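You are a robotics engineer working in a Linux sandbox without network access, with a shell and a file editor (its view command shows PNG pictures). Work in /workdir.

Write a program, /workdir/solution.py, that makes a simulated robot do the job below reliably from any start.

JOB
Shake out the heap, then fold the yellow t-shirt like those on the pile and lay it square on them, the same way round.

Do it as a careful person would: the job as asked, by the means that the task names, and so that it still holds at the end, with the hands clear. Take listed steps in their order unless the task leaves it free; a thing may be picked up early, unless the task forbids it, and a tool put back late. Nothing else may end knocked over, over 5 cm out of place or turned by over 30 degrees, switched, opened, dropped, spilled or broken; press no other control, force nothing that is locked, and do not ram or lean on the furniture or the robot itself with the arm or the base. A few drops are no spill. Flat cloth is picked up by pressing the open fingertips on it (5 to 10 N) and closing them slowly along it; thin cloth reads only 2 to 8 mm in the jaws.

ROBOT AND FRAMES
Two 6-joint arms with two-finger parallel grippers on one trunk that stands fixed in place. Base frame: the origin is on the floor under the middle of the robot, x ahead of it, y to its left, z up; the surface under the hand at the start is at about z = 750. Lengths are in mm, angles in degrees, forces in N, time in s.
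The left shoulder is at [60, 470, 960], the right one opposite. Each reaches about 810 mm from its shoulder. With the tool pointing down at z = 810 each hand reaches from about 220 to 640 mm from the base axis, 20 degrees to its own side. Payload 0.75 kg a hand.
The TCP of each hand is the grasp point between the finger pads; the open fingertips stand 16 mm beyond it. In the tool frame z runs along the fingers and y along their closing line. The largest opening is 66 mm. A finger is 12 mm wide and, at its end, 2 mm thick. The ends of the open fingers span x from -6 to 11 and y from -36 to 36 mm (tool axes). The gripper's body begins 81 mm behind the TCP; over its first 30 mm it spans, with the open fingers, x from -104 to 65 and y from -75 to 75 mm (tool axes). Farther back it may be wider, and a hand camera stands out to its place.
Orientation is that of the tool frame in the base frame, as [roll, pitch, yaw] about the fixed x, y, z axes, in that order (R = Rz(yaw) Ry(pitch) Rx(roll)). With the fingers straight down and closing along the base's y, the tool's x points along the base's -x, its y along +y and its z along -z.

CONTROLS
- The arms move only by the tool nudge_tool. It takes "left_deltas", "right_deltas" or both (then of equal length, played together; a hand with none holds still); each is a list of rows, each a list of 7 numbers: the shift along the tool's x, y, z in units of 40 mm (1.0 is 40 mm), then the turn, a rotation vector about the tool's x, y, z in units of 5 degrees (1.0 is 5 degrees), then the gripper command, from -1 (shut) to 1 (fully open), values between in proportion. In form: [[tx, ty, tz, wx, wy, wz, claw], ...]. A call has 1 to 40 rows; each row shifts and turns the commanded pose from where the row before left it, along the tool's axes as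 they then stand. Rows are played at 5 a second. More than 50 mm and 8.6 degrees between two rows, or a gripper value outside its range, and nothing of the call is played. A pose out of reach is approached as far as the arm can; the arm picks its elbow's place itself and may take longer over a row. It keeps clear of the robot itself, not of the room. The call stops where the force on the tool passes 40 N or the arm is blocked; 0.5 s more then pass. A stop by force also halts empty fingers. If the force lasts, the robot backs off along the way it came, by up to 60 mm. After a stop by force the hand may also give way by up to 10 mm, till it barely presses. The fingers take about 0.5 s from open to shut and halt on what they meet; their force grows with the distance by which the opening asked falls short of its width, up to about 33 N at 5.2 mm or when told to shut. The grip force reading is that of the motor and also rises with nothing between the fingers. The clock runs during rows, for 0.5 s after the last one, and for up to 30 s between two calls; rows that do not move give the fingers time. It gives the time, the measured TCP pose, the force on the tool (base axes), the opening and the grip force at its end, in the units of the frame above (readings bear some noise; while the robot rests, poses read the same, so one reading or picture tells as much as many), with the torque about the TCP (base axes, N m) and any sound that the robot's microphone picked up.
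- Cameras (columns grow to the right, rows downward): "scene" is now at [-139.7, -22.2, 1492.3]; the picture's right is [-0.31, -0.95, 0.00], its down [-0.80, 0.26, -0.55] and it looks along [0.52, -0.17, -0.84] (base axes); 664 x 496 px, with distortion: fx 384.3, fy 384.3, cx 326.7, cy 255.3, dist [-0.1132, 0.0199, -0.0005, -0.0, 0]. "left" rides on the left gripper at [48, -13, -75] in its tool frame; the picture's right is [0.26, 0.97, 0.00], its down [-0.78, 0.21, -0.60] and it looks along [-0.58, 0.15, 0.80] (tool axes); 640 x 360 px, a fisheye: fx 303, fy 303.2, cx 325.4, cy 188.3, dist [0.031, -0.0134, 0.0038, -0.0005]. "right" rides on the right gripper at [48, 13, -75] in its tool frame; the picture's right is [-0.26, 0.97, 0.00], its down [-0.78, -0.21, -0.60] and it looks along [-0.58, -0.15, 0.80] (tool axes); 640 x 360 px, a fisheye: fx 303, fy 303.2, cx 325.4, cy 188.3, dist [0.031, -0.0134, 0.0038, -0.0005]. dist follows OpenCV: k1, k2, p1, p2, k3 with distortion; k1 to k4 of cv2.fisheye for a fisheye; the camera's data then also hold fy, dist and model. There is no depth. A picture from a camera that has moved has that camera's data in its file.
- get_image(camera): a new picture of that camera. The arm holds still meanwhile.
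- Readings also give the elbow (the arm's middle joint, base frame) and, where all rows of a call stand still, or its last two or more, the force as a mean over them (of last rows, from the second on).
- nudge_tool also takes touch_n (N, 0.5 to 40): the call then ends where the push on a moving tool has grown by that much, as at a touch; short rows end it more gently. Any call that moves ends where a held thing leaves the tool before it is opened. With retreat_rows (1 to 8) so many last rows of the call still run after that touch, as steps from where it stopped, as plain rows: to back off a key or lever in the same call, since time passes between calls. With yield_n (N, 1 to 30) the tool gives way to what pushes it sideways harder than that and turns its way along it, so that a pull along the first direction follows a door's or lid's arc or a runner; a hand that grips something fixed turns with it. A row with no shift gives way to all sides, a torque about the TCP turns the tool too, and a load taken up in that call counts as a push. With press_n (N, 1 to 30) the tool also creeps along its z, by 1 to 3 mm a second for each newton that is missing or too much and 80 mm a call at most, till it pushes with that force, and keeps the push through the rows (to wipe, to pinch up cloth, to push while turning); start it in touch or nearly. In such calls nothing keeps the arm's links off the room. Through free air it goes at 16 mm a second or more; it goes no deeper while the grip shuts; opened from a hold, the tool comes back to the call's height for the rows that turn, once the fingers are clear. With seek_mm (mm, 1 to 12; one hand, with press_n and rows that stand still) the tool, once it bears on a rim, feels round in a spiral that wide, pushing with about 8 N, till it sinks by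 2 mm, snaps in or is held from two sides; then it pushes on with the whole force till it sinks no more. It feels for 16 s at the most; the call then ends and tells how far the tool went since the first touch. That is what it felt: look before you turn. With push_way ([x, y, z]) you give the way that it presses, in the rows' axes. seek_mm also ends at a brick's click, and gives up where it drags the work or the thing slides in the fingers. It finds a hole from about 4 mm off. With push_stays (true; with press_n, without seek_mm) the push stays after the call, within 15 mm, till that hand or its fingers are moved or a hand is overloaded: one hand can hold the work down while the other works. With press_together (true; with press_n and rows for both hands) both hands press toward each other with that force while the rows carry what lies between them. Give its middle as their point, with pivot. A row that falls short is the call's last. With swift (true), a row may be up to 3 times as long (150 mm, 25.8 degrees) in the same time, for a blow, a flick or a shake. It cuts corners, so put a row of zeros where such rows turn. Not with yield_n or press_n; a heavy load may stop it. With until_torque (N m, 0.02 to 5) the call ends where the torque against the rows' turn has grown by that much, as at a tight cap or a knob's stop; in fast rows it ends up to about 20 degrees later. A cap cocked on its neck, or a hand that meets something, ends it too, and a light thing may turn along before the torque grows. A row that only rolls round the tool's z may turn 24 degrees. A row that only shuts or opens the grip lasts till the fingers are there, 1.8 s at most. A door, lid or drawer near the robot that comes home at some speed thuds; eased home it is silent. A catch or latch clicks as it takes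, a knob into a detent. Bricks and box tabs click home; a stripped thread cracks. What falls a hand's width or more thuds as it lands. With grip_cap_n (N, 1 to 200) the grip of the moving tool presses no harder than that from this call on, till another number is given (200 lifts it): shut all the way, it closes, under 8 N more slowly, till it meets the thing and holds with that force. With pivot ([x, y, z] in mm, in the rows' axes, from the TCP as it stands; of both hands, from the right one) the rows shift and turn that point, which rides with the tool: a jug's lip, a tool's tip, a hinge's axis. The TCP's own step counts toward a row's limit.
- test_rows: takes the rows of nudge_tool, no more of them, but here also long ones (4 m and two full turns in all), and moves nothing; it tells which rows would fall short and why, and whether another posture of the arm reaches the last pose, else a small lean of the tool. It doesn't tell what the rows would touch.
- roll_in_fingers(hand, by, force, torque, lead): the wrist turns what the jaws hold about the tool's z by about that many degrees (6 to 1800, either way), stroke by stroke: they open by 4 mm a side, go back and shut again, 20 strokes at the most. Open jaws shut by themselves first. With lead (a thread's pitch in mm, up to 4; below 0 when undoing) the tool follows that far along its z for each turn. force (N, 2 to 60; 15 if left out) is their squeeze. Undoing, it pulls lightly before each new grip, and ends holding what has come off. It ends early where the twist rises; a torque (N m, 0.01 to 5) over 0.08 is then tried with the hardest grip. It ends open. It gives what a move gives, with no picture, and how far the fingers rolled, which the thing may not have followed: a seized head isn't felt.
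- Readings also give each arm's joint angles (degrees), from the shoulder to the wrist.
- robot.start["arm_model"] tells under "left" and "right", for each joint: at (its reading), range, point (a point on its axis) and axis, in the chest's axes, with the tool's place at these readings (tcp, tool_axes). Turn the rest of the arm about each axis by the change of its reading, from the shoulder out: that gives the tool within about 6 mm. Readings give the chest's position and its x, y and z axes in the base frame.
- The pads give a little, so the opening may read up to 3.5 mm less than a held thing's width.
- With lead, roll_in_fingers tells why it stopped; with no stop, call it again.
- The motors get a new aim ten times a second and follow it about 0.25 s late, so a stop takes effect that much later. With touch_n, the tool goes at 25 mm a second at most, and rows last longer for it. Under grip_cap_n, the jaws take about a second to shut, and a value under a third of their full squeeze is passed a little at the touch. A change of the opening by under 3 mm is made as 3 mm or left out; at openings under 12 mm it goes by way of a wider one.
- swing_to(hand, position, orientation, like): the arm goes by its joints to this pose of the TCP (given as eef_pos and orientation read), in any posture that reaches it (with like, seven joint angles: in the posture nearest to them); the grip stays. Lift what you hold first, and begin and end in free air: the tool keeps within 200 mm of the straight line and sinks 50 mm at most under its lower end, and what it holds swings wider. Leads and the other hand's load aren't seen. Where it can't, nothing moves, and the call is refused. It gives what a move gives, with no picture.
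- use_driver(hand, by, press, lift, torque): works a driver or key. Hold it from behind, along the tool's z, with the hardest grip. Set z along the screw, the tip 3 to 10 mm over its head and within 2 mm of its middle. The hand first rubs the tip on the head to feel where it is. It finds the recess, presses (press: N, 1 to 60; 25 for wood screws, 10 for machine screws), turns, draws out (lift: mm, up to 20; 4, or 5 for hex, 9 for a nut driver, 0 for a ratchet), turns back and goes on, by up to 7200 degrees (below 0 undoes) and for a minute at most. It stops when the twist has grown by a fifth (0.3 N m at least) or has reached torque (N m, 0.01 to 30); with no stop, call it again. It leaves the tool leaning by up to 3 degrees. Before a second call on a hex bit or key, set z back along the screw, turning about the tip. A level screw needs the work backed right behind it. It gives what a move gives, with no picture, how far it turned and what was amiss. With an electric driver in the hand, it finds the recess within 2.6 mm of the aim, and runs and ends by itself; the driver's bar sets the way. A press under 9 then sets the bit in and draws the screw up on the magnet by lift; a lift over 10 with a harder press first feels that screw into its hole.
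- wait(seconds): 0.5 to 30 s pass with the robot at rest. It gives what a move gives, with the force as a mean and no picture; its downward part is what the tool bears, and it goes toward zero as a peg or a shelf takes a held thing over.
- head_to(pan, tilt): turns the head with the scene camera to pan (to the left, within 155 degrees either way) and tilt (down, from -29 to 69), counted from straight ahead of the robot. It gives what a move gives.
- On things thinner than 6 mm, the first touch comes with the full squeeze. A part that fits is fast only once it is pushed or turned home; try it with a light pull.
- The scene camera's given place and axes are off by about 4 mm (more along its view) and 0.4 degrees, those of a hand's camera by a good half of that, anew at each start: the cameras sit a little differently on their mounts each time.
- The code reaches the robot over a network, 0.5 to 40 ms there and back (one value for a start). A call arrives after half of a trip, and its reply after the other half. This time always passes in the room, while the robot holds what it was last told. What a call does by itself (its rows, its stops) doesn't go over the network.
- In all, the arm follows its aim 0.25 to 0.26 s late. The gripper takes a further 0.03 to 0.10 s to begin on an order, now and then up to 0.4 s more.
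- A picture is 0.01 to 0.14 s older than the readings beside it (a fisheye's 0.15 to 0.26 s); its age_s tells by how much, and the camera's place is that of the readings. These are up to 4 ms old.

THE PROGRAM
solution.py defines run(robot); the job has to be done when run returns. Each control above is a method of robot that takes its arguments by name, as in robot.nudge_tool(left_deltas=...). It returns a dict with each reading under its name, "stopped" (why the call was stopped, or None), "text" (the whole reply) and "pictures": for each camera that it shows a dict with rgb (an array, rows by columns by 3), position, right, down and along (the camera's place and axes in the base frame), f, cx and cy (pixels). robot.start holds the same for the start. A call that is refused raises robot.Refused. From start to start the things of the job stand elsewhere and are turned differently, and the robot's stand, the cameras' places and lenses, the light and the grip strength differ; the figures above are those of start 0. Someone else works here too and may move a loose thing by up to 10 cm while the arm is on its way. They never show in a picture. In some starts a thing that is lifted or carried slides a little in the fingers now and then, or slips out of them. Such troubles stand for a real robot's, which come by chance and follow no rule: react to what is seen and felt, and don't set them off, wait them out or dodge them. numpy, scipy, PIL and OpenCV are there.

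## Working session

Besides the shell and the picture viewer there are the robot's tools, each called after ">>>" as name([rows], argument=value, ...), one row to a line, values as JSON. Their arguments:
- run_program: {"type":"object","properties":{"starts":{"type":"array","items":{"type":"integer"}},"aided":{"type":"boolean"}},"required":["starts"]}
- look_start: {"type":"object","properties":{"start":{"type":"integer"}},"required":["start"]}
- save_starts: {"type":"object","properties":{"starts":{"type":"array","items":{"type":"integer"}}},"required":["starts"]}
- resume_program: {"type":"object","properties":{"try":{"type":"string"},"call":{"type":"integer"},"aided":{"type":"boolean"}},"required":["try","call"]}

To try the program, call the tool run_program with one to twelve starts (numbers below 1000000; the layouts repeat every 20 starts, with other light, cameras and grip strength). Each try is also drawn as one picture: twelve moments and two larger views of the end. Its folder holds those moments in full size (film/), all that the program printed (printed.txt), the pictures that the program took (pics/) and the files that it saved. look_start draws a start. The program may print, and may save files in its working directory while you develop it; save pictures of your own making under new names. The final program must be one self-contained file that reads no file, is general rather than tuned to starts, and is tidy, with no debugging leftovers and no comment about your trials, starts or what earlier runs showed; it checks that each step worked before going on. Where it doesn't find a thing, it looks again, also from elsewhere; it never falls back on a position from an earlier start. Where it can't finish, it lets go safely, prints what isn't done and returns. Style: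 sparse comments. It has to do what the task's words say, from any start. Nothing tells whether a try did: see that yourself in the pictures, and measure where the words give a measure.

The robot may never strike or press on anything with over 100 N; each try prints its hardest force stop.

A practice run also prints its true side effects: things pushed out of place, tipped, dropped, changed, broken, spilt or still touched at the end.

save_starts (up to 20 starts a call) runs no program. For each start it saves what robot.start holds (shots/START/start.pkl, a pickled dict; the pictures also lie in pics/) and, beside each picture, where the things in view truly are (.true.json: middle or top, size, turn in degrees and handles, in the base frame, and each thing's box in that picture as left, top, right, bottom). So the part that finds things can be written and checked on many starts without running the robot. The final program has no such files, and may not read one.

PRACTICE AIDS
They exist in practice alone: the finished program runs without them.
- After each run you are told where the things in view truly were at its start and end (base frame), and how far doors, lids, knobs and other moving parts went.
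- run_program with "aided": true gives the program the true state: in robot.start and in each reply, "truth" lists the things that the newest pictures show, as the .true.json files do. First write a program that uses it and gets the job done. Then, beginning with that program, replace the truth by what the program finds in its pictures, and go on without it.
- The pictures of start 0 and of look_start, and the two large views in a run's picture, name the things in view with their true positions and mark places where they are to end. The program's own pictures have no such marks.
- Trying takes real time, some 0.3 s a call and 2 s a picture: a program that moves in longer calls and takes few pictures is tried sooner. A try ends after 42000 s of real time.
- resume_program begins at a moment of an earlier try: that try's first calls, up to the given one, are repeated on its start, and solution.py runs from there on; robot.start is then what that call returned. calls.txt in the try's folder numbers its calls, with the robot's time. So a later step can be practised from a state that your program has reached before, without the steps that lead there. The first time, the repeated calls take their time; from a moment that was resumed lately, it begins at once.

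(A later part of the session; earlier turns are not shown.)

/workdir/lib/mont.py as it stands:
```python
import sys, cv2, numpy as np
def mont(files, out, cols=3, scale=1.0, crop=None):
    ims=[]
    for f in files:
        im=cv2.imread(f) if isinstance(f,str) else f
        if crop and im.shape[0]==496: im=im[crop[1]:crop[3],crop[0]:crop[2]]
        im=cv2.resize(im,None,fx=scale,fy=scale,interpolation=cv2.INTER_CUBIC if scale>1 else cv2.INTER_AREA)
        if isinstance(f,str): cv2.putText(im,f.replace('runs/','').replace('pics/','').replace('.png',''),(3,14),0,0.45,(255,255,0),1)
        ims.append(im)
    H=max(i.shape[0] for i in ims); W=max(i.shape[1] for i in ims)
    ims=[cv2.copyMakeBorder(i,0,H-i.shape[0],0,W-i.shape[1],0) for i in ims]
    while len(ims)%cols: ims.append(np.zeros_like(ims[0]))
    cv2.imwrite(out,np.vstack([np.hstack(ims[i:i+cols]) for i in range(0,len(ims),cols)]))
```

```bash
cd /workdir; cat lib/com3.py lib/push.py lib/exp4.py
```

```text
def thing(b, name):
    return max((t for t in b.truth if t['name'] == name), key=lambda t: t['centre'][2])

def start_no(b):
    X = {0: (400, -419), 1: (458, -376), 2: (426, -332), 3: (420, -435), 4: (456, -353), 5: (436, -307), 6: (496, -312), 7: (371, -383), 8: (468, -339), 9: (382, -354), 10: (625, -95), 11: (424, -392), 12: (419, -235), 13: (471, -340), 14: (383, -439), 15: (485, -301), 16: (493, -350), 17: (408, -328), 18: (503, -331), 19: (401, -467)}
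    c = thing(b, 'folded t-shirt')['centre'][:2]
    return min(X, key=lambda s: np.hypot(X[s][0] - c[0], X[s][1] - c[1]))

def true_pile(b):
    t = thing(b, 'folded t-shirt')
    return np.array(t['centre'][:2]), t['yaw'] + 90

def look(b, pile, tag, z=755):
    return outline(shirt_mask(b.snap(tag=tag), pile, z)[0])

def G_(w):
    return w / 33 - 1

def tool(a, pitch, side=0):
    return rot([*dirv(a), 0], side) @ ori(a, pitch)

def within(h, p, R):
    w = np.asarray(p) - 216 * R[:, 2] - SH[h]; d = np.linalg.norm(w)
    return d < 596 and np.degrees(np.arcsin(w[2] / d) + np.arccos(d / 606)) > 11

def fit(h, p, R, g=-1):
    far = ori(radial(h, p), 52)[:, 2]
    axis = np.cross(R[:, 2], far)
    for t in np.arange(0, np.degrees(np.arccos(min(1, R[:, 2] @ far))) + 1):
        Q = rot(axis + 1e-9, t) @ R
        if within(h, p, Q): break
    return np.array(p, float), Q, g

def least_pitch(h, p, a, side=0, lo=0, hi=40):
    for t in range(lo, hi + 1):
        if within(h, p, tool(a, t, side)): break
    return t

def shift(d, g=None):
    return lambda s, h: fit(h, s.cmd[h][0] + np.array(d, float), s.cmd[h][1], s.grip[h] if g is None else g)

def nip(b, T, w):
    """T: hand -> (xy, R)"""
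    at = lambda z, g: {h: (np.array([*p, z]), R, g) for h, (p, R) in T.items()}
    b.path('down', at(840, G_(w)), at(768, G_(w)), at(742, G_(w)))
    b.path('shut', dict(at(746, -1), n=3), {})

def stepA(b):
    oc = np.array(b.shirt()['own_corners'])
    G = {h: q[:2] for h, q in (('right', oc[2]), ('left', oc[3]))}
    pinch(b, G, width=36, above=880)
    half = np.linalg.norm(G['left'] - G['right']) / 2 + 40
    c = (480, 80)
    b.path('lift', {h: by((0, 0, 90)) for h in SH}, pair(c, half, 1200, 0, 55))
    half = stretch(b, c, half, 1200)
    b.path('lay', pair((620, 80), half, 1100, 0, 55), pair((290, 80), half, 790, 0, 0))
    release(b, SH); park(b)

def stepB(b, pile, end, a, kind):
    H = find_hem(look(b, pile, 'afterA'))
    e, n = dirv(H['a']), dirv(H['a'] + 90)
    G = {'left': H['L'] - 7 * (e + n), 'right': H['R'] - 7 * (e - n)}
    pinch(b, G, width=38)
    half = np.linalg.norm(G['left'] - G['right']) / 2 - 10
    end = np.array(end, float); e = dirv(a); c = end - 270 * e
    b.path('lift', {h: by((0, 0, 90)) for h in SH}, pair(c, half, 1230, a, 45))
    half = stretch(b, c, half, 1230, a, 45, step=12) - 4
    at = lambda u, z, lo=30: pair(end + u * e, half, z, a, lo)
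    if kind == 0:
        shake(b, c, half, 1240, a, 45)
        b.snap(tag='hang')
        b.path('layB', at(-420, 1200), {}, at(-380, 1120), at(-60, 830), at(0, 768))
    elif kind == 1:
        b.path('shake', *[l for u in (-170, -340, -170, -340) for l in (at(u, 1240, 45), {})], at(-380, 1230, 45), swift=True)
        b.snap(tag='hang')
        b.path('layB', at(-420, 1200), {}, {}, at(-400, 1130), at(-270, 1000), at(-60, 830), at(0, 768))
    else:
        b.path('back', at(-200, 1190, 45), at(-420, 1000), at(-420, 1210), {})
        b.snap(tag='hang')
        b.path('layB', at(-400, 1130), at(-270, 1000), at(-60, 830), at(0, 768))
    b.path('open', {h: by(g=G_(24)) for h in SH}, {h: by((*(22 * e), 8)) for h in SH}, {h: by((0, 0, 60), back=20) for h in SH})
    park(b)

def flap_legs(h, s, o, a, u, edge, hw, R, inner, du=0, side=15):
    e, n = dirv(a), dirv(a + 90) * s
    end = 2 * hw + 18 - inner; L = inner - hw; top = min(0.85 * L, 62)
    at = lambda f, z, k: fit(h, [*(o + (u + du * f) * e + (edge + (end - edge) * f) * n), z], rot([*e, 0], s * side * k) @ R)
    return [at(.12, 752 + .6 * top, 0), at(.4, 755 + top, .3), at(.75, 755 + top, .7), at(1, 768, 1)]

def flap(b, h, o, a, u, v, hw, du=0, w=32):
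    s = S[h]; e, n = dirv(a), dirv(a + 90) * s
    inner = v - 20; mid = inner + w / 2
    last = np.array([*(o + (u + du) * e + (2 * hw + 18 - inner - 28) * n), 770])
    side = 20 if u < -60 else 0
    R = tool(a, least_pitch(h, last, a, s * side, hi=35 if u > -200 else 5))
    nip(b, {h: (o + u * e + mid * n, R)}, w)
    legs = flap_legs(h, s, o, a, u, mid, hw, R, inner, du, side)
    b.path('flap', *[{h: l, 'step': 30} for l in legs])
    b.snap(tag='held')
    b.path('open', {h: by(g=G_(22))}, {h: shift((*(-28 * n), 5))}, {h: by((0, 0, 70))})
    b.path('away', {h: P(h, [420, s * 330, 930], G_(32), yaw=a)}, swift=True)

def edge_at(C, o, a, s, u):
    U, V = (C - o) @ dirv(a), (C - o) @ dirv(a + 90) * s
    return np.percentile(V[(abs(U - u) < 10) & (V > 0)], 80)

def sleeve_at(C, o, a, s):
    U, V = (C - o) @ dirv(a), (C - o) @ dirv(a + 90) * s
    zone = (U > -330) & (U < -250)
    i = np.argmax(V + 0.3 * U - 1e3 * ~zone)
    return U[i], V[i]

def both(b, s, o, a, C):
    far = 'left' if s > 0 else 'right'; near = 'right' if s > 0 else 'left'
    e, n = dirv(a), dirv(a + 90) * s
    us, vs = -310, min(edge_at(C, o, a, s, -310) - 14, 190)
    vh = edge_at(C, o, a, s, -35); inner = vh - 20; mid = inner + 16
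    Rf = tool(a, least_pitch(far, [*(o - 22 * e + 20 * n), 770], a))
    pn = o + us * e + vs * n
    Rn = fit(near, [*pn, 742], ori(radial(near, pn), 0))[1]
    nip(b, {far: (o - 30 * e + mid * n, Rf), near: (pn, Rn)}, 32)
    A = flap_legs(far, s, o, a, -30, mid, 80, Rf, inner, 8, 0)
    B = flap_legs(near, s, o, a, us, vs, 90, Rn, vs - 8, 0, 0)
    b.path('flap', *[{far: x, near: y, 'step': 30} for x, y in zip(A, B)])
    b.snap(tag='held')
    b.path('open', {h: by(g=G_(22)) for h in SH}, {far: shift((*(-28 * n), 5)), near: by((*(-15 * n), 12))}, {h: by((0, 0, 80)) for h in SH})


HALF = np.array([130., 120.])
RHO2 = 20000.
RIM = np.array([(x, y) for x in (-1, -.5, 0, .5, 1) for y in (-1, -.5, 0, .5, 1) if max(abs(x), abs(y)) == 1]) * HALF

def turned(v, a):
    c, s = np.cos(np.radians(a)), np.sin(np.radians(a))
    return np.stack([c * v[..., 0] - s * v[..., 1], s * v[..., 0] + c * v[..., 1]], -1)

def compose(p, d):
    return np.concatenate([p[..., :2] + turned(d[..., :2], p[..., 2]), p[..., 2:] + d[..., 2:]], -1)

def strokes():
    """Contact points, edge normals and the board's motion every 12 mm, in the board's frame."""
    K, Mv = [], []
    for k in range(4):
        for s in np.linspace(-80, 80, 9):
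            for phi in (-20, -10, 0, 10, 20):
                c = -HALF[k % 2] * dirv(90 * k) + s * dirv(90 * k + 90); v = dirv(90 * k + phi)
                a = np.degrees((c[0] * v[1] - c[1] * v[0]) / RHO2) * 12 * np.arange(24)
                xy = np.vstack([[0, 0], np.cumsum(turned(12 * v, (a[1:] + a[:-1]) / 2), 0)])
                K.append([*c, 90 * k]); Mv.append(np.column_stack([xy, a]))
    return np.array(K), np.array(Mv)

CONTACT, MOTION = strokes()
PITCHES = (14, 25, 38, 48)

def clearance(m):
    d = ndi.distance_transform_edt(m == 0) * RES
    def at(xy):
        c = np.round(to_px(xy)).astype(int)
        return d[c[..., 1].clip(0, d.shape[0] - 1), c[..., 0].clip(0, d.shape[1] - 1)]
    return at

def can_push(h, K, pitch):
    w = K[..., :2] - turned(np.array([216 * np.sin(np.radians(pitch)), 0]), K[..., 2]) - SH[h][:2]
    z = 216 * np.cos(np.radians(pitch)) - 210
    d = np.sqrt((w ** 2).sum(-1) + z * z)
    return (d < 582) & (d > 215) & (w[..., 0] > 60) & (np.arcsin(z / d) + np.arccos(np.minimum(d / 606, 1)) > .22)

def options(pose, free, pick=slice(None)):
    Q = compose(pose, MOTION[pick]); K = compose(Q, CONTACT[pick][:, None])
    rim = Q[..., None, :2] + turned(RIM, Q[..., None, 2])
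    gap, near = free(rim).min(-1), rim[..., 0].min(-1)
    ok = (gap >= np.minimum(gap[:, :1], 16)) & (near >= np.minimum(near[:, :1], 190)) & (K[..., 0] > 255)
    ok &= (free(compose(K[:, :1, None], np.array([[-25., y, 0] for y in (-35, 0, 35)]))[..., :2]).min(-1) > 18)
    how = np.full(ok.shape, -1)
    for i, (h, t) in reversed(list(enumerate(WAYS))):
        how[np.logical_and.accumulate(ok & can_push(h, K, t), 1)] = i
    return Q, K, how

WAYS = [(h, t) for h in ('right', 'left') for t in PITCHES]

def miss(Q, goal):
    return np.hypot(np.linalg.norm(Q[..., :2] - goal[:2], axis=-1), 2 * (Q[..., 2] - goal[2]))

def plan_stroke(pose, goal, free):
    Q, K, how = options(pose, free)
    cost = np.where(how >= 0, miss(Q, goal), 1e9); cost[:, 0] = 1e9
    if cost.min() > 14:
        for i in range(0, len(Q), 2):
            for j in range(3, Q.shape[1], 3):
                if cost[i, j] < miss(pose, goal) + 30 and i // 5 % 2 == 0:
                    Q2, _, how2 = options(Q[i, j], free, slice(0, None, 4))
                    cost[i, j] = min(cost[i, j], np.where(how2 >= 0, miss(Q2, goal), 1e9).min() + 10 + .05 * miss(Q[i, j], goal))
    i, j = np.unravel_index(np.argmin(cost), cost.shape)
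    return (K[i, :j + 1], Q[i, j], *WAYS[how[i, j]]) if cost[i, j] < miss(pose, goal) - 3 else None

def push_pose(h, k, pitch, flip, back, z):
    return np.array([*(k[:2] - back * dirv(k[2])), z]), ori(k[2], pitch) @ rot([0, 0, 1], 180 * flip), 1

def stroke(b, K, h, pitch):
    flip = np.cos(np.radians(K[0, 2] - radial(h, K[0]))) < -0.1
    at = lambda k, back, z: {h: push_pose(h, k, pitch, flip, back, z)}
    b.path('push', {h: fit(h, *at(K[0], 40, 930)[h])}, at(K[0], 32, 790), dict(at(K[0], 32, 750), step=20))
    b.path('push2', *[dict(at(k, 6, 750), step=25) for k in [*K[:-1:2], K[-1]]], {})
    b.path('off', at(K[-1], 30, 760), {h: fit(h, *at(K[-1], 45, 930)[h])})

def board_pose(b):
    t = thing(b, 'shirt board')
    return np.array([*t['centre'][:2], t['yaw'] + 90])

def slide_board(b, goal, m, tol=16):
    free = clearance(m)
    for _ in range(5):
        b.snap(tag='board'); pose = board_pose(b)
        print('board', pose, 'goal', np.round(goal))
        if miss(pose, goal) < tol: break
        t = time.process_time(); plan = plan_stroke(pose, goal, free)
        if plan is None: break
        K, Q, h, pitch = plan
        print('   stroke', h, pitch, np.round(K[0]), len(K), '->', np.round(Q), round(time.process_time() - t, 1))
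        stroke(b, K, h, pitch); park(b)
    return pose

def dock(m):
    free = clearance(m)
    Q = np.stack(np.meshgrid(np.arange(340, 480, 5.), np.arange(-330, -100, 5.), [12., 18, 24], indexing='ij'), -1).reshape(-1, 3)
    rim = Q[:, None, :2] + turned(RIM, Q[:, None, 2])
    ok = (free(rim).min(1) > 28) & (rim[..., 0].min(1) > 205)
    far = np.linalg.norm(compose(Q, np.array([90., 70, 0]))[:, :2] - SH['left'][:2], axis=1)
    print('dock reach', far[ok].min())
    return Q[np.argmin(far + 1e3 * ~ok)]

def see(b, pile, tag, z=755):
    p = b.snap(tag=tag)
    b.mask = shirt_mask(p, true_pile(b), z)[0]
    return outline(b.mask)

def hover(b, T, w, back=50, plane=756):
    """T: hand -> (xyz, R). Returns what to add to a seen place to get the fingers there."""
    at = lambda k, up: {h: fit(h, p - k * R[:, 2] + [0, 0, up], R, G_(w)) for h, (p, R) in T.items()}
    b.path('hover', at(back, 80), at(back, 8))
    D = {}
    for h, (p, R) in T.items():
        off, sc = hand_offset(b.snap(h, 'al'), b.mask, p[:2], plane, f'{b.n}{h[0]}')
        D[h] = np.array([*(-off - 0.5 * b.err(h)[:2]), 0])
        print('   align', h, off, round(sc, 2), 'err', np.round(b.err(h)))
    return D

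def parked(b):
    for h in SH:
        p, R, g = P(h, [280, S[h] * 500, 1030], 0.4, yaw=-S[h] * 10); b.cmd[h] = (p, R); b.grip[h] = g

def v3(xy, z=0):
    return np.array([xy[0], xy[1], z], float)

def blend(R0, R1, f):
    return Rot.from_rotvec(Rot.from_matrix(R1 @ R0.T).as_rotvec() * f).as_matrix() @ R0

def strip_frame(C):
    a = 0
    for _ in range(2):
        e, n = dirv(a), dirv(a + 90); u, v = C @ e, C @ n
        band = (u > u.min() + 50) & (u < u.max() - 30); mid = (v[band].max() + v[band].min()) / 2
        f = [np.polyfit(u[band & (s * (v - mid) > 0)] - u.max(), v[band & (s * (v - mid) > 0)], 1) for s in (1, -1)]
        o = np.percentile(u, 95) * e + (f[0][1] + f[1][1]) / 2 * n
        a += np.degrees(np.arctan((f[0][0] + f[1][0]) / 2))
    return o, a

def half_fold(b, pile):
    C = see(b, pile, 'strip', 757)
    o, a = strip_frame(C); e, n = dirv(a), dirv(a + 90)
    hw = {h: edge_at(C, o, a, S[h], -25) for h in SH}
    G = {h: o - 12 * e + S[h] * (hw[h] - 16) * n for h in SH}
    R = {h: fit(h, [*G[h], 742], ori(radial(h, G[h]), 30))[1] for h in SH}
    D = hover(b, {h: (v3(G[h], 752), R[h]) for h in SH}, 42)
    T = {h: fit(h, v3(G[h], 742) + D[h], R[h], G_(42)) for h in SH}
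    b.path('down', {h: (p + [0, 0, 26], R_, g) for h, (p, R_, g) in T.items()}, T)
    b.path('shut', dict({h: by((0, 0, 4), -1) for h in SH}, n=3), {})
    Rend = {h: lean(a - S[h] * 90, 28) @ ori(radial(h, G[h]), 0) for h in SH}
    def at(du, z):
        return dict({h: fit(h, v3(T[h][0][:2] + du * e - S[h] * 4 * n, z), blend(T[h][1], Rend[h], np.clip(-du / 300, 0, 1))) for h in SH}, step=36)
    b.path('raise', at(0, 800), at(0, 905))
    C = see(b, pile, 'raised', 757)
    u, v = (C - o) @ e, (C - o) @ n
    top = u[abs(v) < 62].min()
    du = top + 16 + 12 + 30
    print('strip', o, a, hw, 'top', top, 'du', du)
    b.path('half', at(du * .35, 905), at(du * .75, 860), at(du * .96, 815), at(du, 786))
    for _ in range(2):
        C = see(b, pile, 'held', 765)
        u, v = (C - o) @ e, (C - o) @ n
        length = np.percentile(u[(abs(v) < 55) & (u > top + 150)], 50) - top
        print('length', length)
        if abs(length - 218) < 4: break
        du += 2 * np.clip(218 - length, -15, 15)
        b.path('adjust', at(du, 792), at(du, 786))
    b.path('open', {h: by(g=G_(26)) for h in SH}, {h: by((*(-10 * e), 12)) for h in SH}, {h: by((0, 0, 50), back=40) for h in SH})
    park(b)
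    return a

def packet_frame(C, a):
    an = cv2.minAreaRect(C.astype(np.float32))[2]
    a = a + (an - a + 45) % 90 - 45
    e, n = dirv(a), dirv(a + 90); u, v = C @ e, C @ n
    c = (np.percentile(u, 8) + np.percentile(u, 92)) / 2 * e + (np.percentile(v, 10) + np.percentile(v, 90)) / 2 * n
    return c, a

def side_tool(h, a, pitch, flip, fwd=0):
    return ori(a - S[h] * (90 - fwd), pitch) @ rot([0, 0, 1], S[h] * (90 - flip))

def carry(b, kind):
    C = see(b, None, 'packet', 762); pc, pa = true_pile(b)
    c, a = packet_frame(C, 0); e, n = dirv(a), dirv(a + 90)
    u, v = (C - c) @ e, (C - c) @ n
    end = np.median(u[(u > 60) & (abs(v) < 60)])
    hw = {h: edge_at(C, c, a, S[h], end - 165) for h in SH}
    top = {h: u[abs(S[h] * v - hw[h] + 18) < 6].min() for h in SH}
    print('packet', c, a, 'end', end, 'hw', hw, 'top', top)
    if kind == 2:
        w, pitch = 52, 24
        G = {h: v3(c + (top[h] + 24) * e + S[h] * (hw[h] - 14) * n, 743 + w / 2 * np.sin(np.radians(pitch))) for h in SH}
        R = {h: side_tool(h, a, pitch, 0, -8) for h in SH}
        inset = 16
    else:
        w = 50
        G = {h: v3(c + (top[h] + 15) * e + S[h] * (hw[h] - 18) * n, 742) for h in SH}
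        R = {h: side_tool(h, a, 35, 90) for h in SH}
        inset = 0
    D = hover(b, {h: (G[h] + [0, 0, 15], R[h]) for h in SH}, w, plane=762)
    T = {h: (G[h] + D[h], R[h], G_(w)) for h in SH}
    b.path('down', {h: (p + [0, 0, 35], R_, g) for h, (p, R_, g) in T.items()}, dict(T, step=20))
    b.path('shut', dict({h: (v3(T[h][0], 747), R[h], -1) for h in SH}, n=4), {})
    b.snap('left', 'got'); b.snap('right', 'got')
    mid = (T['left'][0] + T['right'][0])[:2] / 2; half = (T['left'][0] - T['right'][0])[:2] @ n / 2 - (8 if kind == 2 else 0)
    L = end - ((G['left'] + G['right'])[:2] / 2 - c) @ e - (0 if kind == 2 else 10)
    def at(m, yaw, z, flip, pitch, fwd=0):
        return dict({h: fit(h, v3(m + S[h] * half * dirv(yaw + 90), z), side_tool(h, yaw, pitch, flip if kind == 2 else 90, fwd * (h == 'left'))) for h in SH}, step=36)
    hi = 60 if kind == 2 else 45
    b.path('lift', at(mid + 5 * e, a, 790, 10, 35), at(mid + .25 * L * e, a, 755 + .65 * L, 45, hi), at(mid + .7 * L * e, a, 765 + L, 80, hi), at(mid + .7 * L * e, a, 850 + L, 90, hi))
    b.snap(tag='hang')
    pe = dirv(pa); foot = pc - 108 * pe
    arc = lambda t, z0=812: (foot + L * np.sin(np.radians(t)) * pe, pa, z0 + L * np.cos(np.radians(t)), 90 + t)
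    b.path('carry', at(foot - 10 * pe, pa, 850 + L, 90, hi, 10), {}, {}, at(foot - 10 * pe, pa, 806 + L, 90, hi, 10))
    b.snap(tag='touch')
    b.path('lay', *[at(*arc(t), hi + 5, 10) for t in (25, 50, 70, 87)])
    b.snap(tag='placed')
    if kind == 2:
        b.path('open', {h: by((0, 0, 6), G_(22)) for h in SH}, dict({h: by((0, 0, -8), back=55) for h in SH}, step=20), {h: by((0, 0, 80), back=30) for h in SH})
    else:
        b.path('open', {h: by(g=G_(26)) for h in SH}, {h: shift((*(14 * pe), 10)) for h in SH}, {h: by((0, 0, 50), back=50) for h in SH})
    park(b)
    b.snap(tag='end')

def run(robot):
    b = Bot(robot); parked(b); b.snap(); pile = true_pile(b); home = board_pose(b)
    a = half_fold(b, pile)
    see(b, pile, 'folded', 762)
    slide_board(b, dock(b.mask), b.mask)
    carry(b, 2)
    slide_board(b, home, np.zeros_like(b.mask) + np.eye(*b.mask.shape, k=790, dtype=np.uint8))
    b.snap(tag='final')
```

```bash
cd /workdir; cat lib/ik.py lib/fake.py lib/dry4.py lib/show.py lib/view.py; cat lib/exp3.py | sed -n 100,150p; cat runs/008_start3/calls.txt | head -60; nproc; free -g
```

```text
import numpy as np, pickle
from scipy.spatial.transform import Rotation as Rot
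M = pickle.load(open('/workdir/shots/0/start.pkl', 'rb'))['arm_model']
J = [0, 1, 3, 4, 5, 6]
def rv(a, t):
    K = np.array([[0, -a[2], a[1]], [a[2], 0, -a[0]], [-a[1], a[0], 0]])
    return np.eye(3) + np.sin(t) * K + (1 - np.cos(t)) * K @ K
def fk(h, q):
    m = M[h]; R = np.eye(3); t = np.zeros(3); ax = []; pt = []
    for i, j in enumerate(J):
        a = np.array(m['axis'][j]); a /= np.linalg.norm(a); p = np.array(m['point'][j])
        ax.append(R @ a); pt.append(R @ p + t + [0, 0, 960])
        Q = rv(a, np.radians(q[i] - m['at'][j]))
        t = t + R @ (p - Q @ p); R = R @ Q
    return R @ np.array(m['tcp']) + t + [0, 0, 960], R @ np.array(m['tool_axes']).T, np.array(ax), np.array(pt)
def ik(h, q, p, R):
    q = np.array(q, float); lim = np.array([M[h]['range'][j] for j in J])
    for _ in range(40):
        p0, R0, ax, pt = fk(h, q)
        e = np.r_[p - p0, 200 * Rot.from_matrix(R @ R0.T).as_rotvec()]
        if np.linalg.norm(e) < 0.7: break
        Jm = np.vstack([np.cross(ax, p0 - pt).T, 200 * ax.T])
        d = np.degrees(Jm.T @ np.linalg.solve(Jm @ Jm.T + 100 * np.eye(6), e))
        q = np.clip(q + d * min(1, 12 / np.abs(d).max()), lim[:, 0], lim[:, 1])
    return q, np.linalg.norm(e), pt
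import pickle, json, numpy as np, ik
from scipy.spatial.transform import Rotation as Rot
SH = {'left': np.array([60., 470, 960]), 'right': np.array([60., -470, 960])}
BODY = np.array([[x, y, z] for x in (-40, 0, 40) for y in (-75, -37, 0, 37, 75) for z in (-81, -111)] + [[-104, 0, -100], [65, 0, -81], [65, 25, -81], [65, -25, -81], [0, 0, -150], [0, 0, -200]])
class Fake:
    class Refused(Exception): pass
    def __init__(s, n):
        s.start = pickle.load(open(f'/workdir/shots/{n}/start.pkl', 'rb'))
        s.truth = json.load(open(f'/workdir/shots/{n}/pics/000_scene.true.json'))['things']
        s.start['truth'] = s.truth
        s.p = {h: np.array(s.start[h + '_eef_pos']) for h in SH}
        s.R = {h: Rot.from_euler('xyz', s.start[h + '_orientation'], degrees=True).as_matrix() for h in SH}
        s.q = {h: np.array(s.start[h + '_joint angles'])[ik.J] for h in SH}
        s.g = {h: 1 for h in SH}; s.t = 0; s.warn = {}; s.pic = s.start['pictures']['scene']
    def reply(s):
        r = dict(stopped=None, text='clock: 0', clock=round(s.t, 1), pictures={}, truth=s.truth)
        for h in SH:
            r[h + '_eef_pos'] = list(s.p[h]); r[h + '_orientation'] = list(Rot.from_matrix(s.R[h]).as_euler('xyz', degrees=True))
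            r[h + '_contact_force'] = [0, 0, 0]; r[h + '_gripper_width'] = max(3, 33 * (s.g[h] + 1)); r[h + '_finger_force'] = 0
            r[h + '_joint angles'] = list(np.insert(s.q[h], 2, 0))
        return r
    def head_to(s, **k): s.t += 1; return s.reply()
    def wait(s, seconds): s.t += seconds; return s.reply()
    def test_rows(s, **k): return dict(text='ok')
    def get_image(s, camera): return dict(text='taken', stopped=None, truth=s.truth, pictures={camera: s.pic if camera == 'scene' else s.start['pictures'][camera]})
    def w(s, k, v, info=''):
        if k not in s.warn or v > s.warn[k][0]: s.warn[k] = (round(float(v)), info)
    def nudge_tool(s, left_deltas=None, right_deltas=None, swift=False, **k):
        D = {h: d for h, d in (('left', left_deltas), ('right', right_deltas)) if d is not None}
        n = {len(d) for d in D.values()}; assert len(n) == 1; n = n.pop(); assert 1 <= n <= 40
        for i in range(n):
            for h, d in D.items():
                r = np.array(d[i]); f = 3 if swift else 1
                assert np.linalg.norm(r[:3]) * 40 <= 50 * f and np.linalg.norm(r[3:6]) * 5 <= 8.6 * f and abs(r[6]) <= 1, r
                s.p[h] = s.p[h] + s.R[h] @ r[:3] * 40; s.R[h] = s.R[h] @ Rot.from_rotvec(np.radians(r[3:6] * 5)).as_matrix(); s.g[h] = r[6]
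                q, e, pt = ik.ik(h, s.q[h], s.p[h], s.R[h]); at = (i, np.round(s.p[h]).astype(int).tolist(), np.round(q).astype(int).tolist())
                if e > 4: s.w(h + ' short', e, at)
                if np.abs(q - s.q[h]).max() > 35 * f: s.w(h + ' jump', np.abs(q - s.q[h]).max(), at)
                s.q[h] = q
            box = {h: s.p[h] + BODY @ s.R[h].T for h in SH}
            dd = np.linalg.norm(box['left'][:, None] - box['right'][None], axis=2).min()
            if dd < 45: s.w('hands', -dd, i)
            for h in D:
                B = box[h]
                if B[:, 2].min() < 762: s.w(h + ' low', 762 - B[:, 2].min(), i)
                c = np.minimum(185 - B[:, 0], 850 - B[:, 2]).max()
                if c > 0: s.w(h + ' platform', c, i)
        s.t += n * .2 + .5
        return s.reply()
import sys,glob,os; sys.path[:0]=['/workdir/lib','/workdir']
os.chdir('/workdir/tmp')
import fake, solution as so, cam, numpy as np, cv2
def poly(q): return np.vstack([np.linspace(q[i],q[(i+1)%len(q)],60) for i in range(len(q))])
def place(q,o,a): return np.array(o)+q[:,:1]*so.dirv(a)+q[:,1:]*so.dirv(a+90)
STRIP=np.array([(0,78),(-412,92),(-428,50),(-415,0),(-428,-50),(-412,-92),(0,-78)],float)
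PACK=np.array([(-150,88),(-352,92),(-368,50),(-355,0),(-368,-50),(-352,-92),(-150,-88)],float)
def see(b,pile,tag,z=0):
    q=place({'strip':STRIP,'raised':STRIP+[60,0]}.get(tag,PACK),O,A)
    b.mask=np.zeros((len(so.XS),len(so.YS)),np.uint8); cv2.fillPoly(b.mask,[so.to_px(q).astype(np.int32)],1)
    return poly(q)
so.see=see; so.hand_offset=lambda *a:(np.zeros(2),1)
oc=so.Bot.call; op=so.plan_stroke
O=(float(sys.argv[1]),float(sys.argv[2])); A=float(sys.argv[3])
for s in map(int,sys.argv[4:]):
    f=fake.Fake(s)
    so.P0=None
    for h in so.SH:
        p,R,g=so.P(h,[280,so.S[h]*500,1030],0.4,yaw=-so.S[h]*10); f.p[h]=p-16*R[:,2]; f.R[h]=R
        for k in range(3): f.q[h]=fake.ik.ik(h,f.q[h],f.p[h],R)[0]
    def call(s_,name,tag='',**k):
        r=oc(s_,name,tag,**k)
        if f.warn: print(s,s_.n,tag,f.warn); f.warn={}
        return r
    def plan(pose,goal,free):
        r=op(pose,goal,free)
        print(s,np.round(pose),'goal',np.round(goal),r and (np.round(r[1]),r[2],r[3]))
        if r:
            for t in f.truth[1:]: t['centre'][:2]=r[1][:2]; t['yaw']=r[1][2]-90
        return r
    so.Bot.call=call; so.plan_stroke=plan
    so.run(f); print(s,'time',round(f.t))
"""python3 lib/show.py RUN tags starts [x0 x1 y0 y1 z res]  -> tmp/o.png ; rows = starts, cols = tags"""
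import sys,glob,re,os; sys.path.insert(0,'/workdir/lib')
import cam, cv2, numpy as np
from mont import mont
def shots(d):
    tags=[l.split()[2] if not l.split()[2]=='dt' else '-' for l in open(d+'/log.txt') if l.startswith('#') and 'get_image' in l]
    fs=[f for f in sorted(glob.glob(d+'/pics/*.png')) if not os.path.basename(f).startswith('000')]
    return list(zip(tags,fs))
def get(d,tag):
    k=0
    if ':' in tag: tag,k=tag.split(':'); k=int(k)
    L=[f for t,f in shots(d) if t==tag]
    return L[k] if -len(L)<=k<len(L) else None
def tile(d,tag,box,z,res):
    f=get(d,tag); xr,yr=box[:2],box[2:]
    if f is None: return np.zeros((int((xr[1]-xr[0])/res),int((yr[1]-yr[0])/res),3),np.uint8)
    im=cam.grid(cam.ortho(cam.load(f),z=z,xr=xr,yr=yr,res=res),xr,yr,res)[:,:,::-1].copy()
    cv2.putText(im,d.split('start')[-1]+' '+tag,(35,32),0,0.6,(255,0,0),2); return im
if __name__=='__main__':
    run,tags,starts=sys.argv[1],sys.argv[2].split(','),sys.argv[3].split(',')
    a=[float(x) for x in sys.argv[4:]]
    box=[int(x) for x in a[:4]] if a else [210,730,-180,340]; z=a[4] if len(a)>4 else 758; res=a[5] if len(a)>5 else 1.6
    cols=int(a[6]) if len(a)>6 else 6
    mont([tile(f'/workdir/runs/{run}_start{s}',t,box,z,res) for s in starts for t in tags],'/workdir/tmp/o.png',cols)
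"""python3 lib/view.py cols size item...   item = RUN_START:tag[:k][@x0,x1,y0,y1] (raw crop) or a file path/glob"""
import sys,glob; sys.path.insert(0,'/workdir/lib')
import show,cv2,numpy as np
from mont import mont
cols,size=int(sys.argv[1]),int(sys.argv[2]); T=[]
for it in sys.argv[3:]:
    crop=None
    if '@' in it: it,c=it.split('@'); crop=[int(x) for x in c.split(',')]
    if '/' in it: fs=sorted(glob.glob(it))
    else:
        d,t=it.split(':',1); r,s=d.split('_'); fs=[show.get(f'/workdir/runs/{r}_start{s}',t)]
    for f in fs:
        im=cv2.imread(f) if f else np.zeros((360,640,3),np.uint8)
        if crop: im=im[crop[2]:crop[3],crop[0]:crop[1]]
        k=size/max(im.shape[:2]); im=cv2.resize(im,None,fx=k,fy=k,interpolation=cv2.INTER_CUBIC)
        if '/' not in it: cv2.putText(im,it,(5,im.shape[0]-8),0,.55,(255,0,0),2)
        T.append(im)
H=max(t.shape[0] for t in T)
T=[cv2.copyMakeBorder(t,0,H-t.shape[0],0,size-t.shape[1],0) for t in T]
mont(T,'/workdir/tmp/o.png',cols)
    b.snap(tag='held')
    b.path('open', {h: by(g=G_(22))}, {h: shift((*(-28 * n), 5))}, {h: by((0, 0, 70))})
    b.path('away', {h: P(h, [420, s * 330, 930], G_(32), yaw=a)}, swift=True)

def edge_at(C, o, a, s, u):
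    U, V = (C - o) @ dirv(a), (C - o) @ dirv(a + 90) * s
    return np.percentile(V[(abs(U - u) < 10) & (V > 0)], 80)

def sleeve_at(C, o, a, s):
    U, V = (C - o) @ dirv(a), (C - o) @ dirv(a + 90) * s
    zone = (U > -330) & (U < -250)
    i = np.argmax(V + 0.3 * U - 1e3 * ~zone)
    return U[i], V[i]

def both(b, s, o, a, C):
    far = 'left' if s > 0 else 'right'; near = 'right' if s > 0 else 'left'
    e, n = dirv(a), dirv(a + 90) * s
    us, vs = -310, min(edge_at(C, o, a, s, -310) - 14, 190)
    vh = edge_at(C, o, a, s, -35); inner = vh - 20; mid = inner + 16
    Rf = tool(a, least_pitch(far, [*(o - 22 * e + 20 * n), 770], a))
    pn = o + us * e + vs * n
    Rn = fit(near, [*pn, 742], ori(radial(near, pn), 0))[1]
    nip(b, {far: (o - 30 * e + mid * n, Rf), near: (pn, Rn)}, 32)
    A = flap_legs(far, s, o, a, -30, mid, 80, Rf, inner, 8, 0)
    B = flap_legs(near, s, o, a, us, vs, 90, Rn, vs - 8, 0, 0)
    b.path('flap', *[{far: x, near: y, 'step': 30} for x, y in zip(A, B)])
    b.snap(tag='held')
    b.path('open', {h: by(g=G_(22)) for h in SH}, {far: shift((*(-28 * n), 5)), near: by((*(-15 * n), 12))}, {h: by((0, 0, 80)) for h in SH})

def run(robot):
    b = Bot(robot); pile = true_pile(b); no = start_no(b)
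    kindB, kindS = {0: (0, 3), 3: (1, 3), 19: (2, 3), 1: (0, 0), 11: (1, 0), 14: (2, 0), 4: (0, 1), 7: (1, 1), 13: (2, 1), 9: (0, 2), 15: (1, 2), 8: (2, 2)}[no]
    b.call('head_to', pan=0, tilt=50)
    stepA(b)
    end, a = ((640, 0), 0) if kindS == 3 else ((635, 10), -8)
    stepB(b, pile, end, a, kindB)
    C = look(b, pile, 'afterB')
    o, a, w = body_frame(C, a, (30, 180))
    print('frame', o, a, w, 'len', -((C - o) @ dirv(a)).min())
    if kindS == 3:
        for s in (-1, 1):
            both(b, s, o, a, C); park(b); look(b, pile, 'side')
        return
    order = {0: ('mid', 'sleeve'), 1: ('hem', 'sleeve'), 2: ('sleeve', 'hem')}[kindS]
    for what in order:
        for h in ('right', 'left'):
            if what == 'sleeve': flap(b, h, o, a, *sleeve_at(C, o, a, S[h]), 90)
            elif what == 'mid': flap(b, h, o, a, -105, edge_at(C, o, a, S[h], -105), 82)
            else: flap(b, h, o, a, -30, edge_at(C, o, a, S[h], -30), 79, 6)
        park(b)
        C = look(b, pile, 'side')
1 1.2 s head_to
2 3.1 s nudge_tool
3 4.4 s nudge_tool
4 6.2 s nudge_tool
5 9.0 s nudge_tool
6 9.7 s nudge_tool
7 10.4 s nudge_tool
8 11.2 s nudge_tool
9 12.5 s nudge_tool
10 15.8 s nudge_tool
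11 17.3 s nudge_tool
12 18.6 s nudge_tool
13 18.6 s get_image
14 21.9 s nudge_tool
15 23.0 s nudge_tool
16 24.3 s nudge_tool
17 27.2 s nudge_tool
18 28.0 s nudge_tool
19 28.9 s nudge_tool
20 29.6 s nudge_tool
21 32.6 s nudge_tool
22 32.6 s get_image
23 36.8 s nudge_tool
24 38.4 s nudge_tool
25 39.8 s nudge_tool
26 39.8 s get_image
27 44.7 s nudge_tool
28 46.0 s nudge_tool
29 48.7 s nudge_tool
30 48.7 s get_image
31 55.9 s nudge_tool
32 57.7 s nudge_tool
33 57.7 s get_image
34 62.1 s nudge_tool
35 63.4 s nudge_tool
36 65.9 s nudge_tool
37 65.9 s get_image
38 68.1 s nudge_tool
39 69.9 s nudge_tool
40 69.9 s get_image
2
               total        used        free      shared  buff/cache   available
Mem:               3           0           3           0           0           3
Swap:              0           0           0
```

View /workdir/start0/pics/000_scene.png

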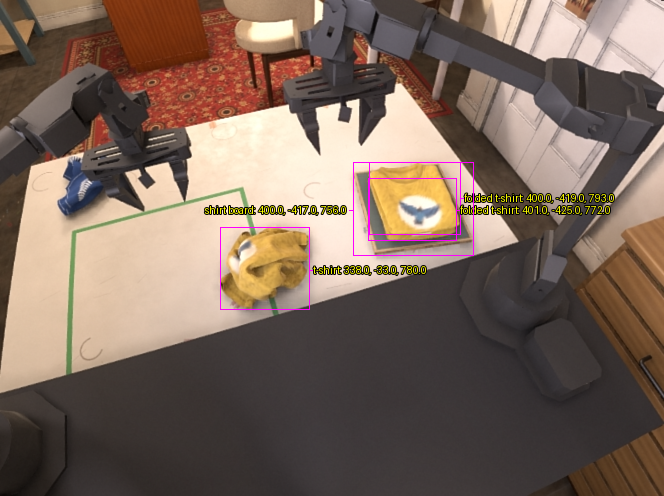

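```bash
cd /workdir; python3 lib/show.py 008 afterA,afterB,side:0,side:1 3,0,19 150 750 -300 330 758 1.5 4; cp tmp/o.png tmp/o1.png; grep get_image runs/009_start3/log.txt | head -30
```

```text
#1 get_image  dt 1 04:52 clock None stop None
#2 get_image strip dt 1 04:52 clock None stop None
#4 get_image al dt 2 04:52 clock None stop None
#5 get_image al dt 2 04:52 clock None stop None
#9 get_image held dt 1 04:54 clock None stop None
#12 get_image packet dt 1 04:54 clock None stop None
```

View /workdir/tmp/o1.png

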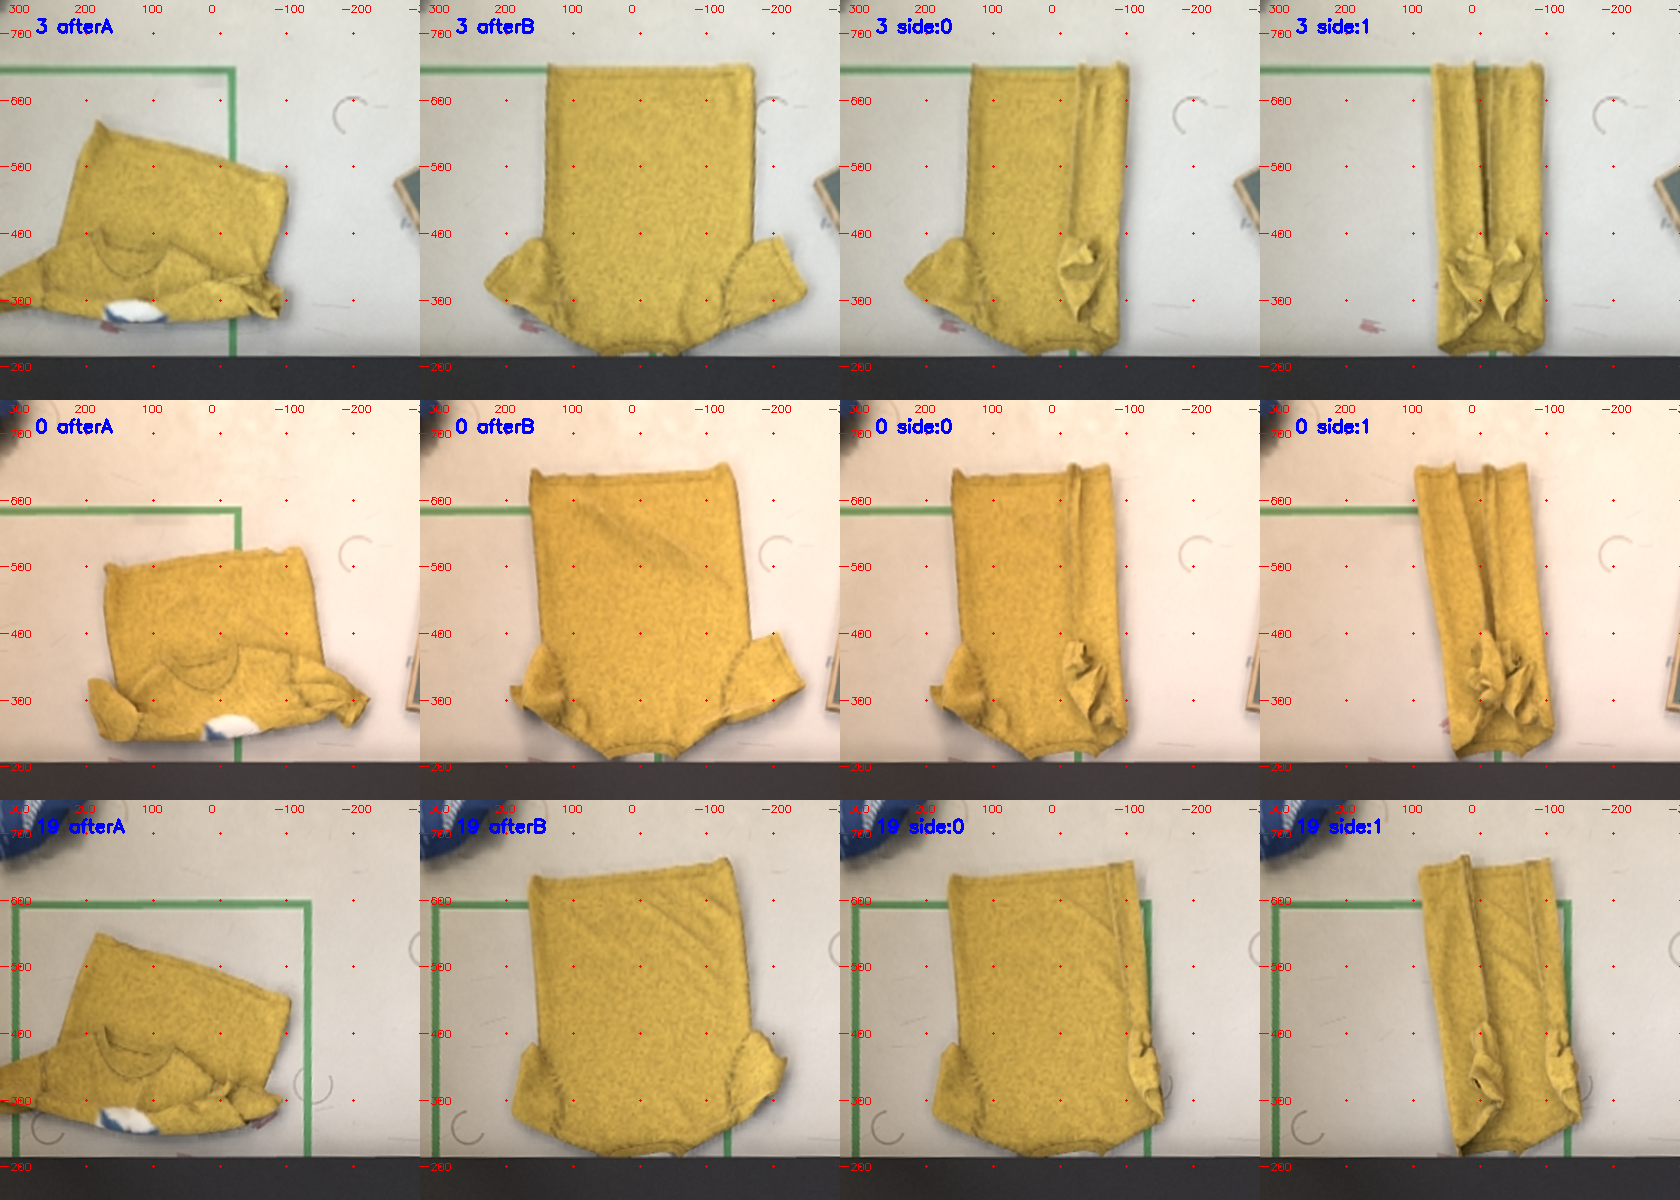

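```bash
cd /workdir; python3 lib/show.py 008 afterB,side:0,side:1 15,8,7,11 150 750 -300 330 758 2 6; cp tmp/o.png tmp/o1.png; python3 lib/view.py 3 600 009_3:strip@180,480,100,400 009_3:held@180,480,100,400 009_3:packet@180,480,100,400; cp tmp/o.png tmp/o2.png; cat runs/009_start3/log.txt | cut -c1-220 | head -60
```

```text
#1 get_image  dt 1 04:52 clock None stop None
    T [[640, 2, 769], [636, -33, 767], [343, -88, 769], [344, 46, 774]] [223.0, -19.0, 752.0] 0.46 789.0
#2 get_image strip dt 1 04:52 clock None stop None
    T [[640, 2, 769], [636, -33, 767], [343, -88, 769], [344, 46, 774]] [223.0, -19.0, 752.0] 0.46 789.0
strip [651.08450478 -10.67931895] 0.8155114567091324 top -430.4788421393251 {'left': np.float64(82.31656120628136), 'right': np.float64(83.01725156010643)}
#3 nudge_tool hover dt 6 04:52 clock 73.5 stop None
    l [642.  57. 802.] err [ 2. -1.  7.] [-0.3  0.6  0.3] F [-5.6, 3.2, 2.4] w 42.9 0.0
    r [643. -80. 798.] err [ 0. -0.  3.] [ 0.3  0.2 -0.4] F [1.4, 0.4, 2.7] w 45.9 0.1
    T [[640, 2, 769], [636, -33, 767], [343, -88, 769], [344, 46, 774]] [223.0, -19.0, 752.0] 0.46 789.0
#4 get_image al dt 2 04:52 clock None stop None
    T [[640, 2, 769], [636, -33, 767], [343, -88, 769], [344, 46, 774]] [223.0, -19.0, 752.0] 0.46 789.0
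   align left [14.  2.] 0.97 err [ 2. -1.  7.]
#5 get_image al dt 2 04:52 clock None stop None
    T [[640, 2, 769], [636, -33, 767], [343, -88, 769], [344, 46, 774]] [223.0, -19.0, 752.0] 0.46 789.0
   align right [18. 10.] 0.97 err [ 0. -0.  3.]
#6 nudge_tool down dt 7 04:52 clock 74.5 stop None
    l [630.  53. 755.] err [ 5. -3. 13.] [-0.9 -0.5  0.2] F [-6.3, 4.5, 8.5] w 42.9 0.1
    r [631. -88. 758.] err [ 7.  1. 16.] [ 1.2 -1.  -0.4] F [-0.8, -1.5, 8.0] w 45.9 0.1
    T [[640, 1, 769], [637, -32, 767], [343, -88, 769], [344, 46, 774]] [223.0, -19.0, 752.0] 0.45 789.0
#7 nudge_tool shut dt 19 04:53 clock 75.8 stop None
    l [627.  47. 756.] err [  2. -10.  10.] [-1.4 -0.6 -0.2] F [2.0, -1.5, 4.5] w 3.3 23.0
    r [627. -81. 759.] err [ 4.  8. 13.] [ 1.4 -1.2  0.2] F [1.7, 1.6, 6.1] w 5.9 4.0
    T [[648, 12, 768], [642, -39, 767], [344, -88, 768], [348, 47, 774]] [224.0, -20.0, 752.0] 0.46 789.0
#8 nudge_tool half dt 54 04:54 clock 79.7 stop None
    l [238.  42. 791.] err [ 6. -4.  9.] [-0.6 -0.9  0.2] F [1.4, -0.9, 4.7] w 3.3 23.4
    r [234. -90. 787.] err [3. 1. 5.] [ 0.7 -0.8  0.1] F [2.2, 0.6, 3.8] w 3.0 23.0
    T [[246, -3, 799], [246, -46, 801], [342, -89, 763], [336, 51, 768]] [224.0, -20.0, 752.0] 0.22 804.0
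#9 get_image held dt 1 04:54 clock None stop None
    T [[246, -3, 799], [246, -46, 801], [342, -89, 763], [336, 51, 768]] [224.0, -20.0, 752.0] 0.22 804.0
#10 nudge_tool open dt 23 04:54 clock 81.5 stop None
    l [217.  62. 873.] err [-1. -3. -2.] [ 0.3 -0.2 -0.1] F [1.9, -6.5, -3.0] w 26.3 0.1
    r [ 216. -110.  870.] err [-1. -0. -5.] [-0.3 -0.   0.7] F [2.9, 3.4, -3.8] w 26.3 0.1
    T [[175, -2, 771], [175, -46, 752], [342, -89, 763], [337, 50, 768]] [224.0, -20.0, 752.0] 0.26 799.0
#11 nudge_tool park dt 17 04:54 clock 82.8 stop None
    l [ 279.  491. 1023.] err [-1. -9. -7.] [-1.7 -0.   0.2] F [-5.1, 1.4, -2.8] w 46.6 0.1
    r [ 276. -494. 1028.] err [-4.  6. -2.] [1.4 0.1 0. ] F [-3.9, -0.3, -3.0] w 46.6 0.1
    T [[175, -2, 771], [175, -46, 752], [342, -89, 763], [337, 50, 768]] [224.0, -20.0, 752.0] 0.26 799.0
#12 get_image packet dt 1 04:54 clock None stop None
    T [[175, -2, 771], [175, -46, 752], [342, -89, 763], [337, 50, 768]] [224.0, -20.0, 752.0] 0.26 799.0
```

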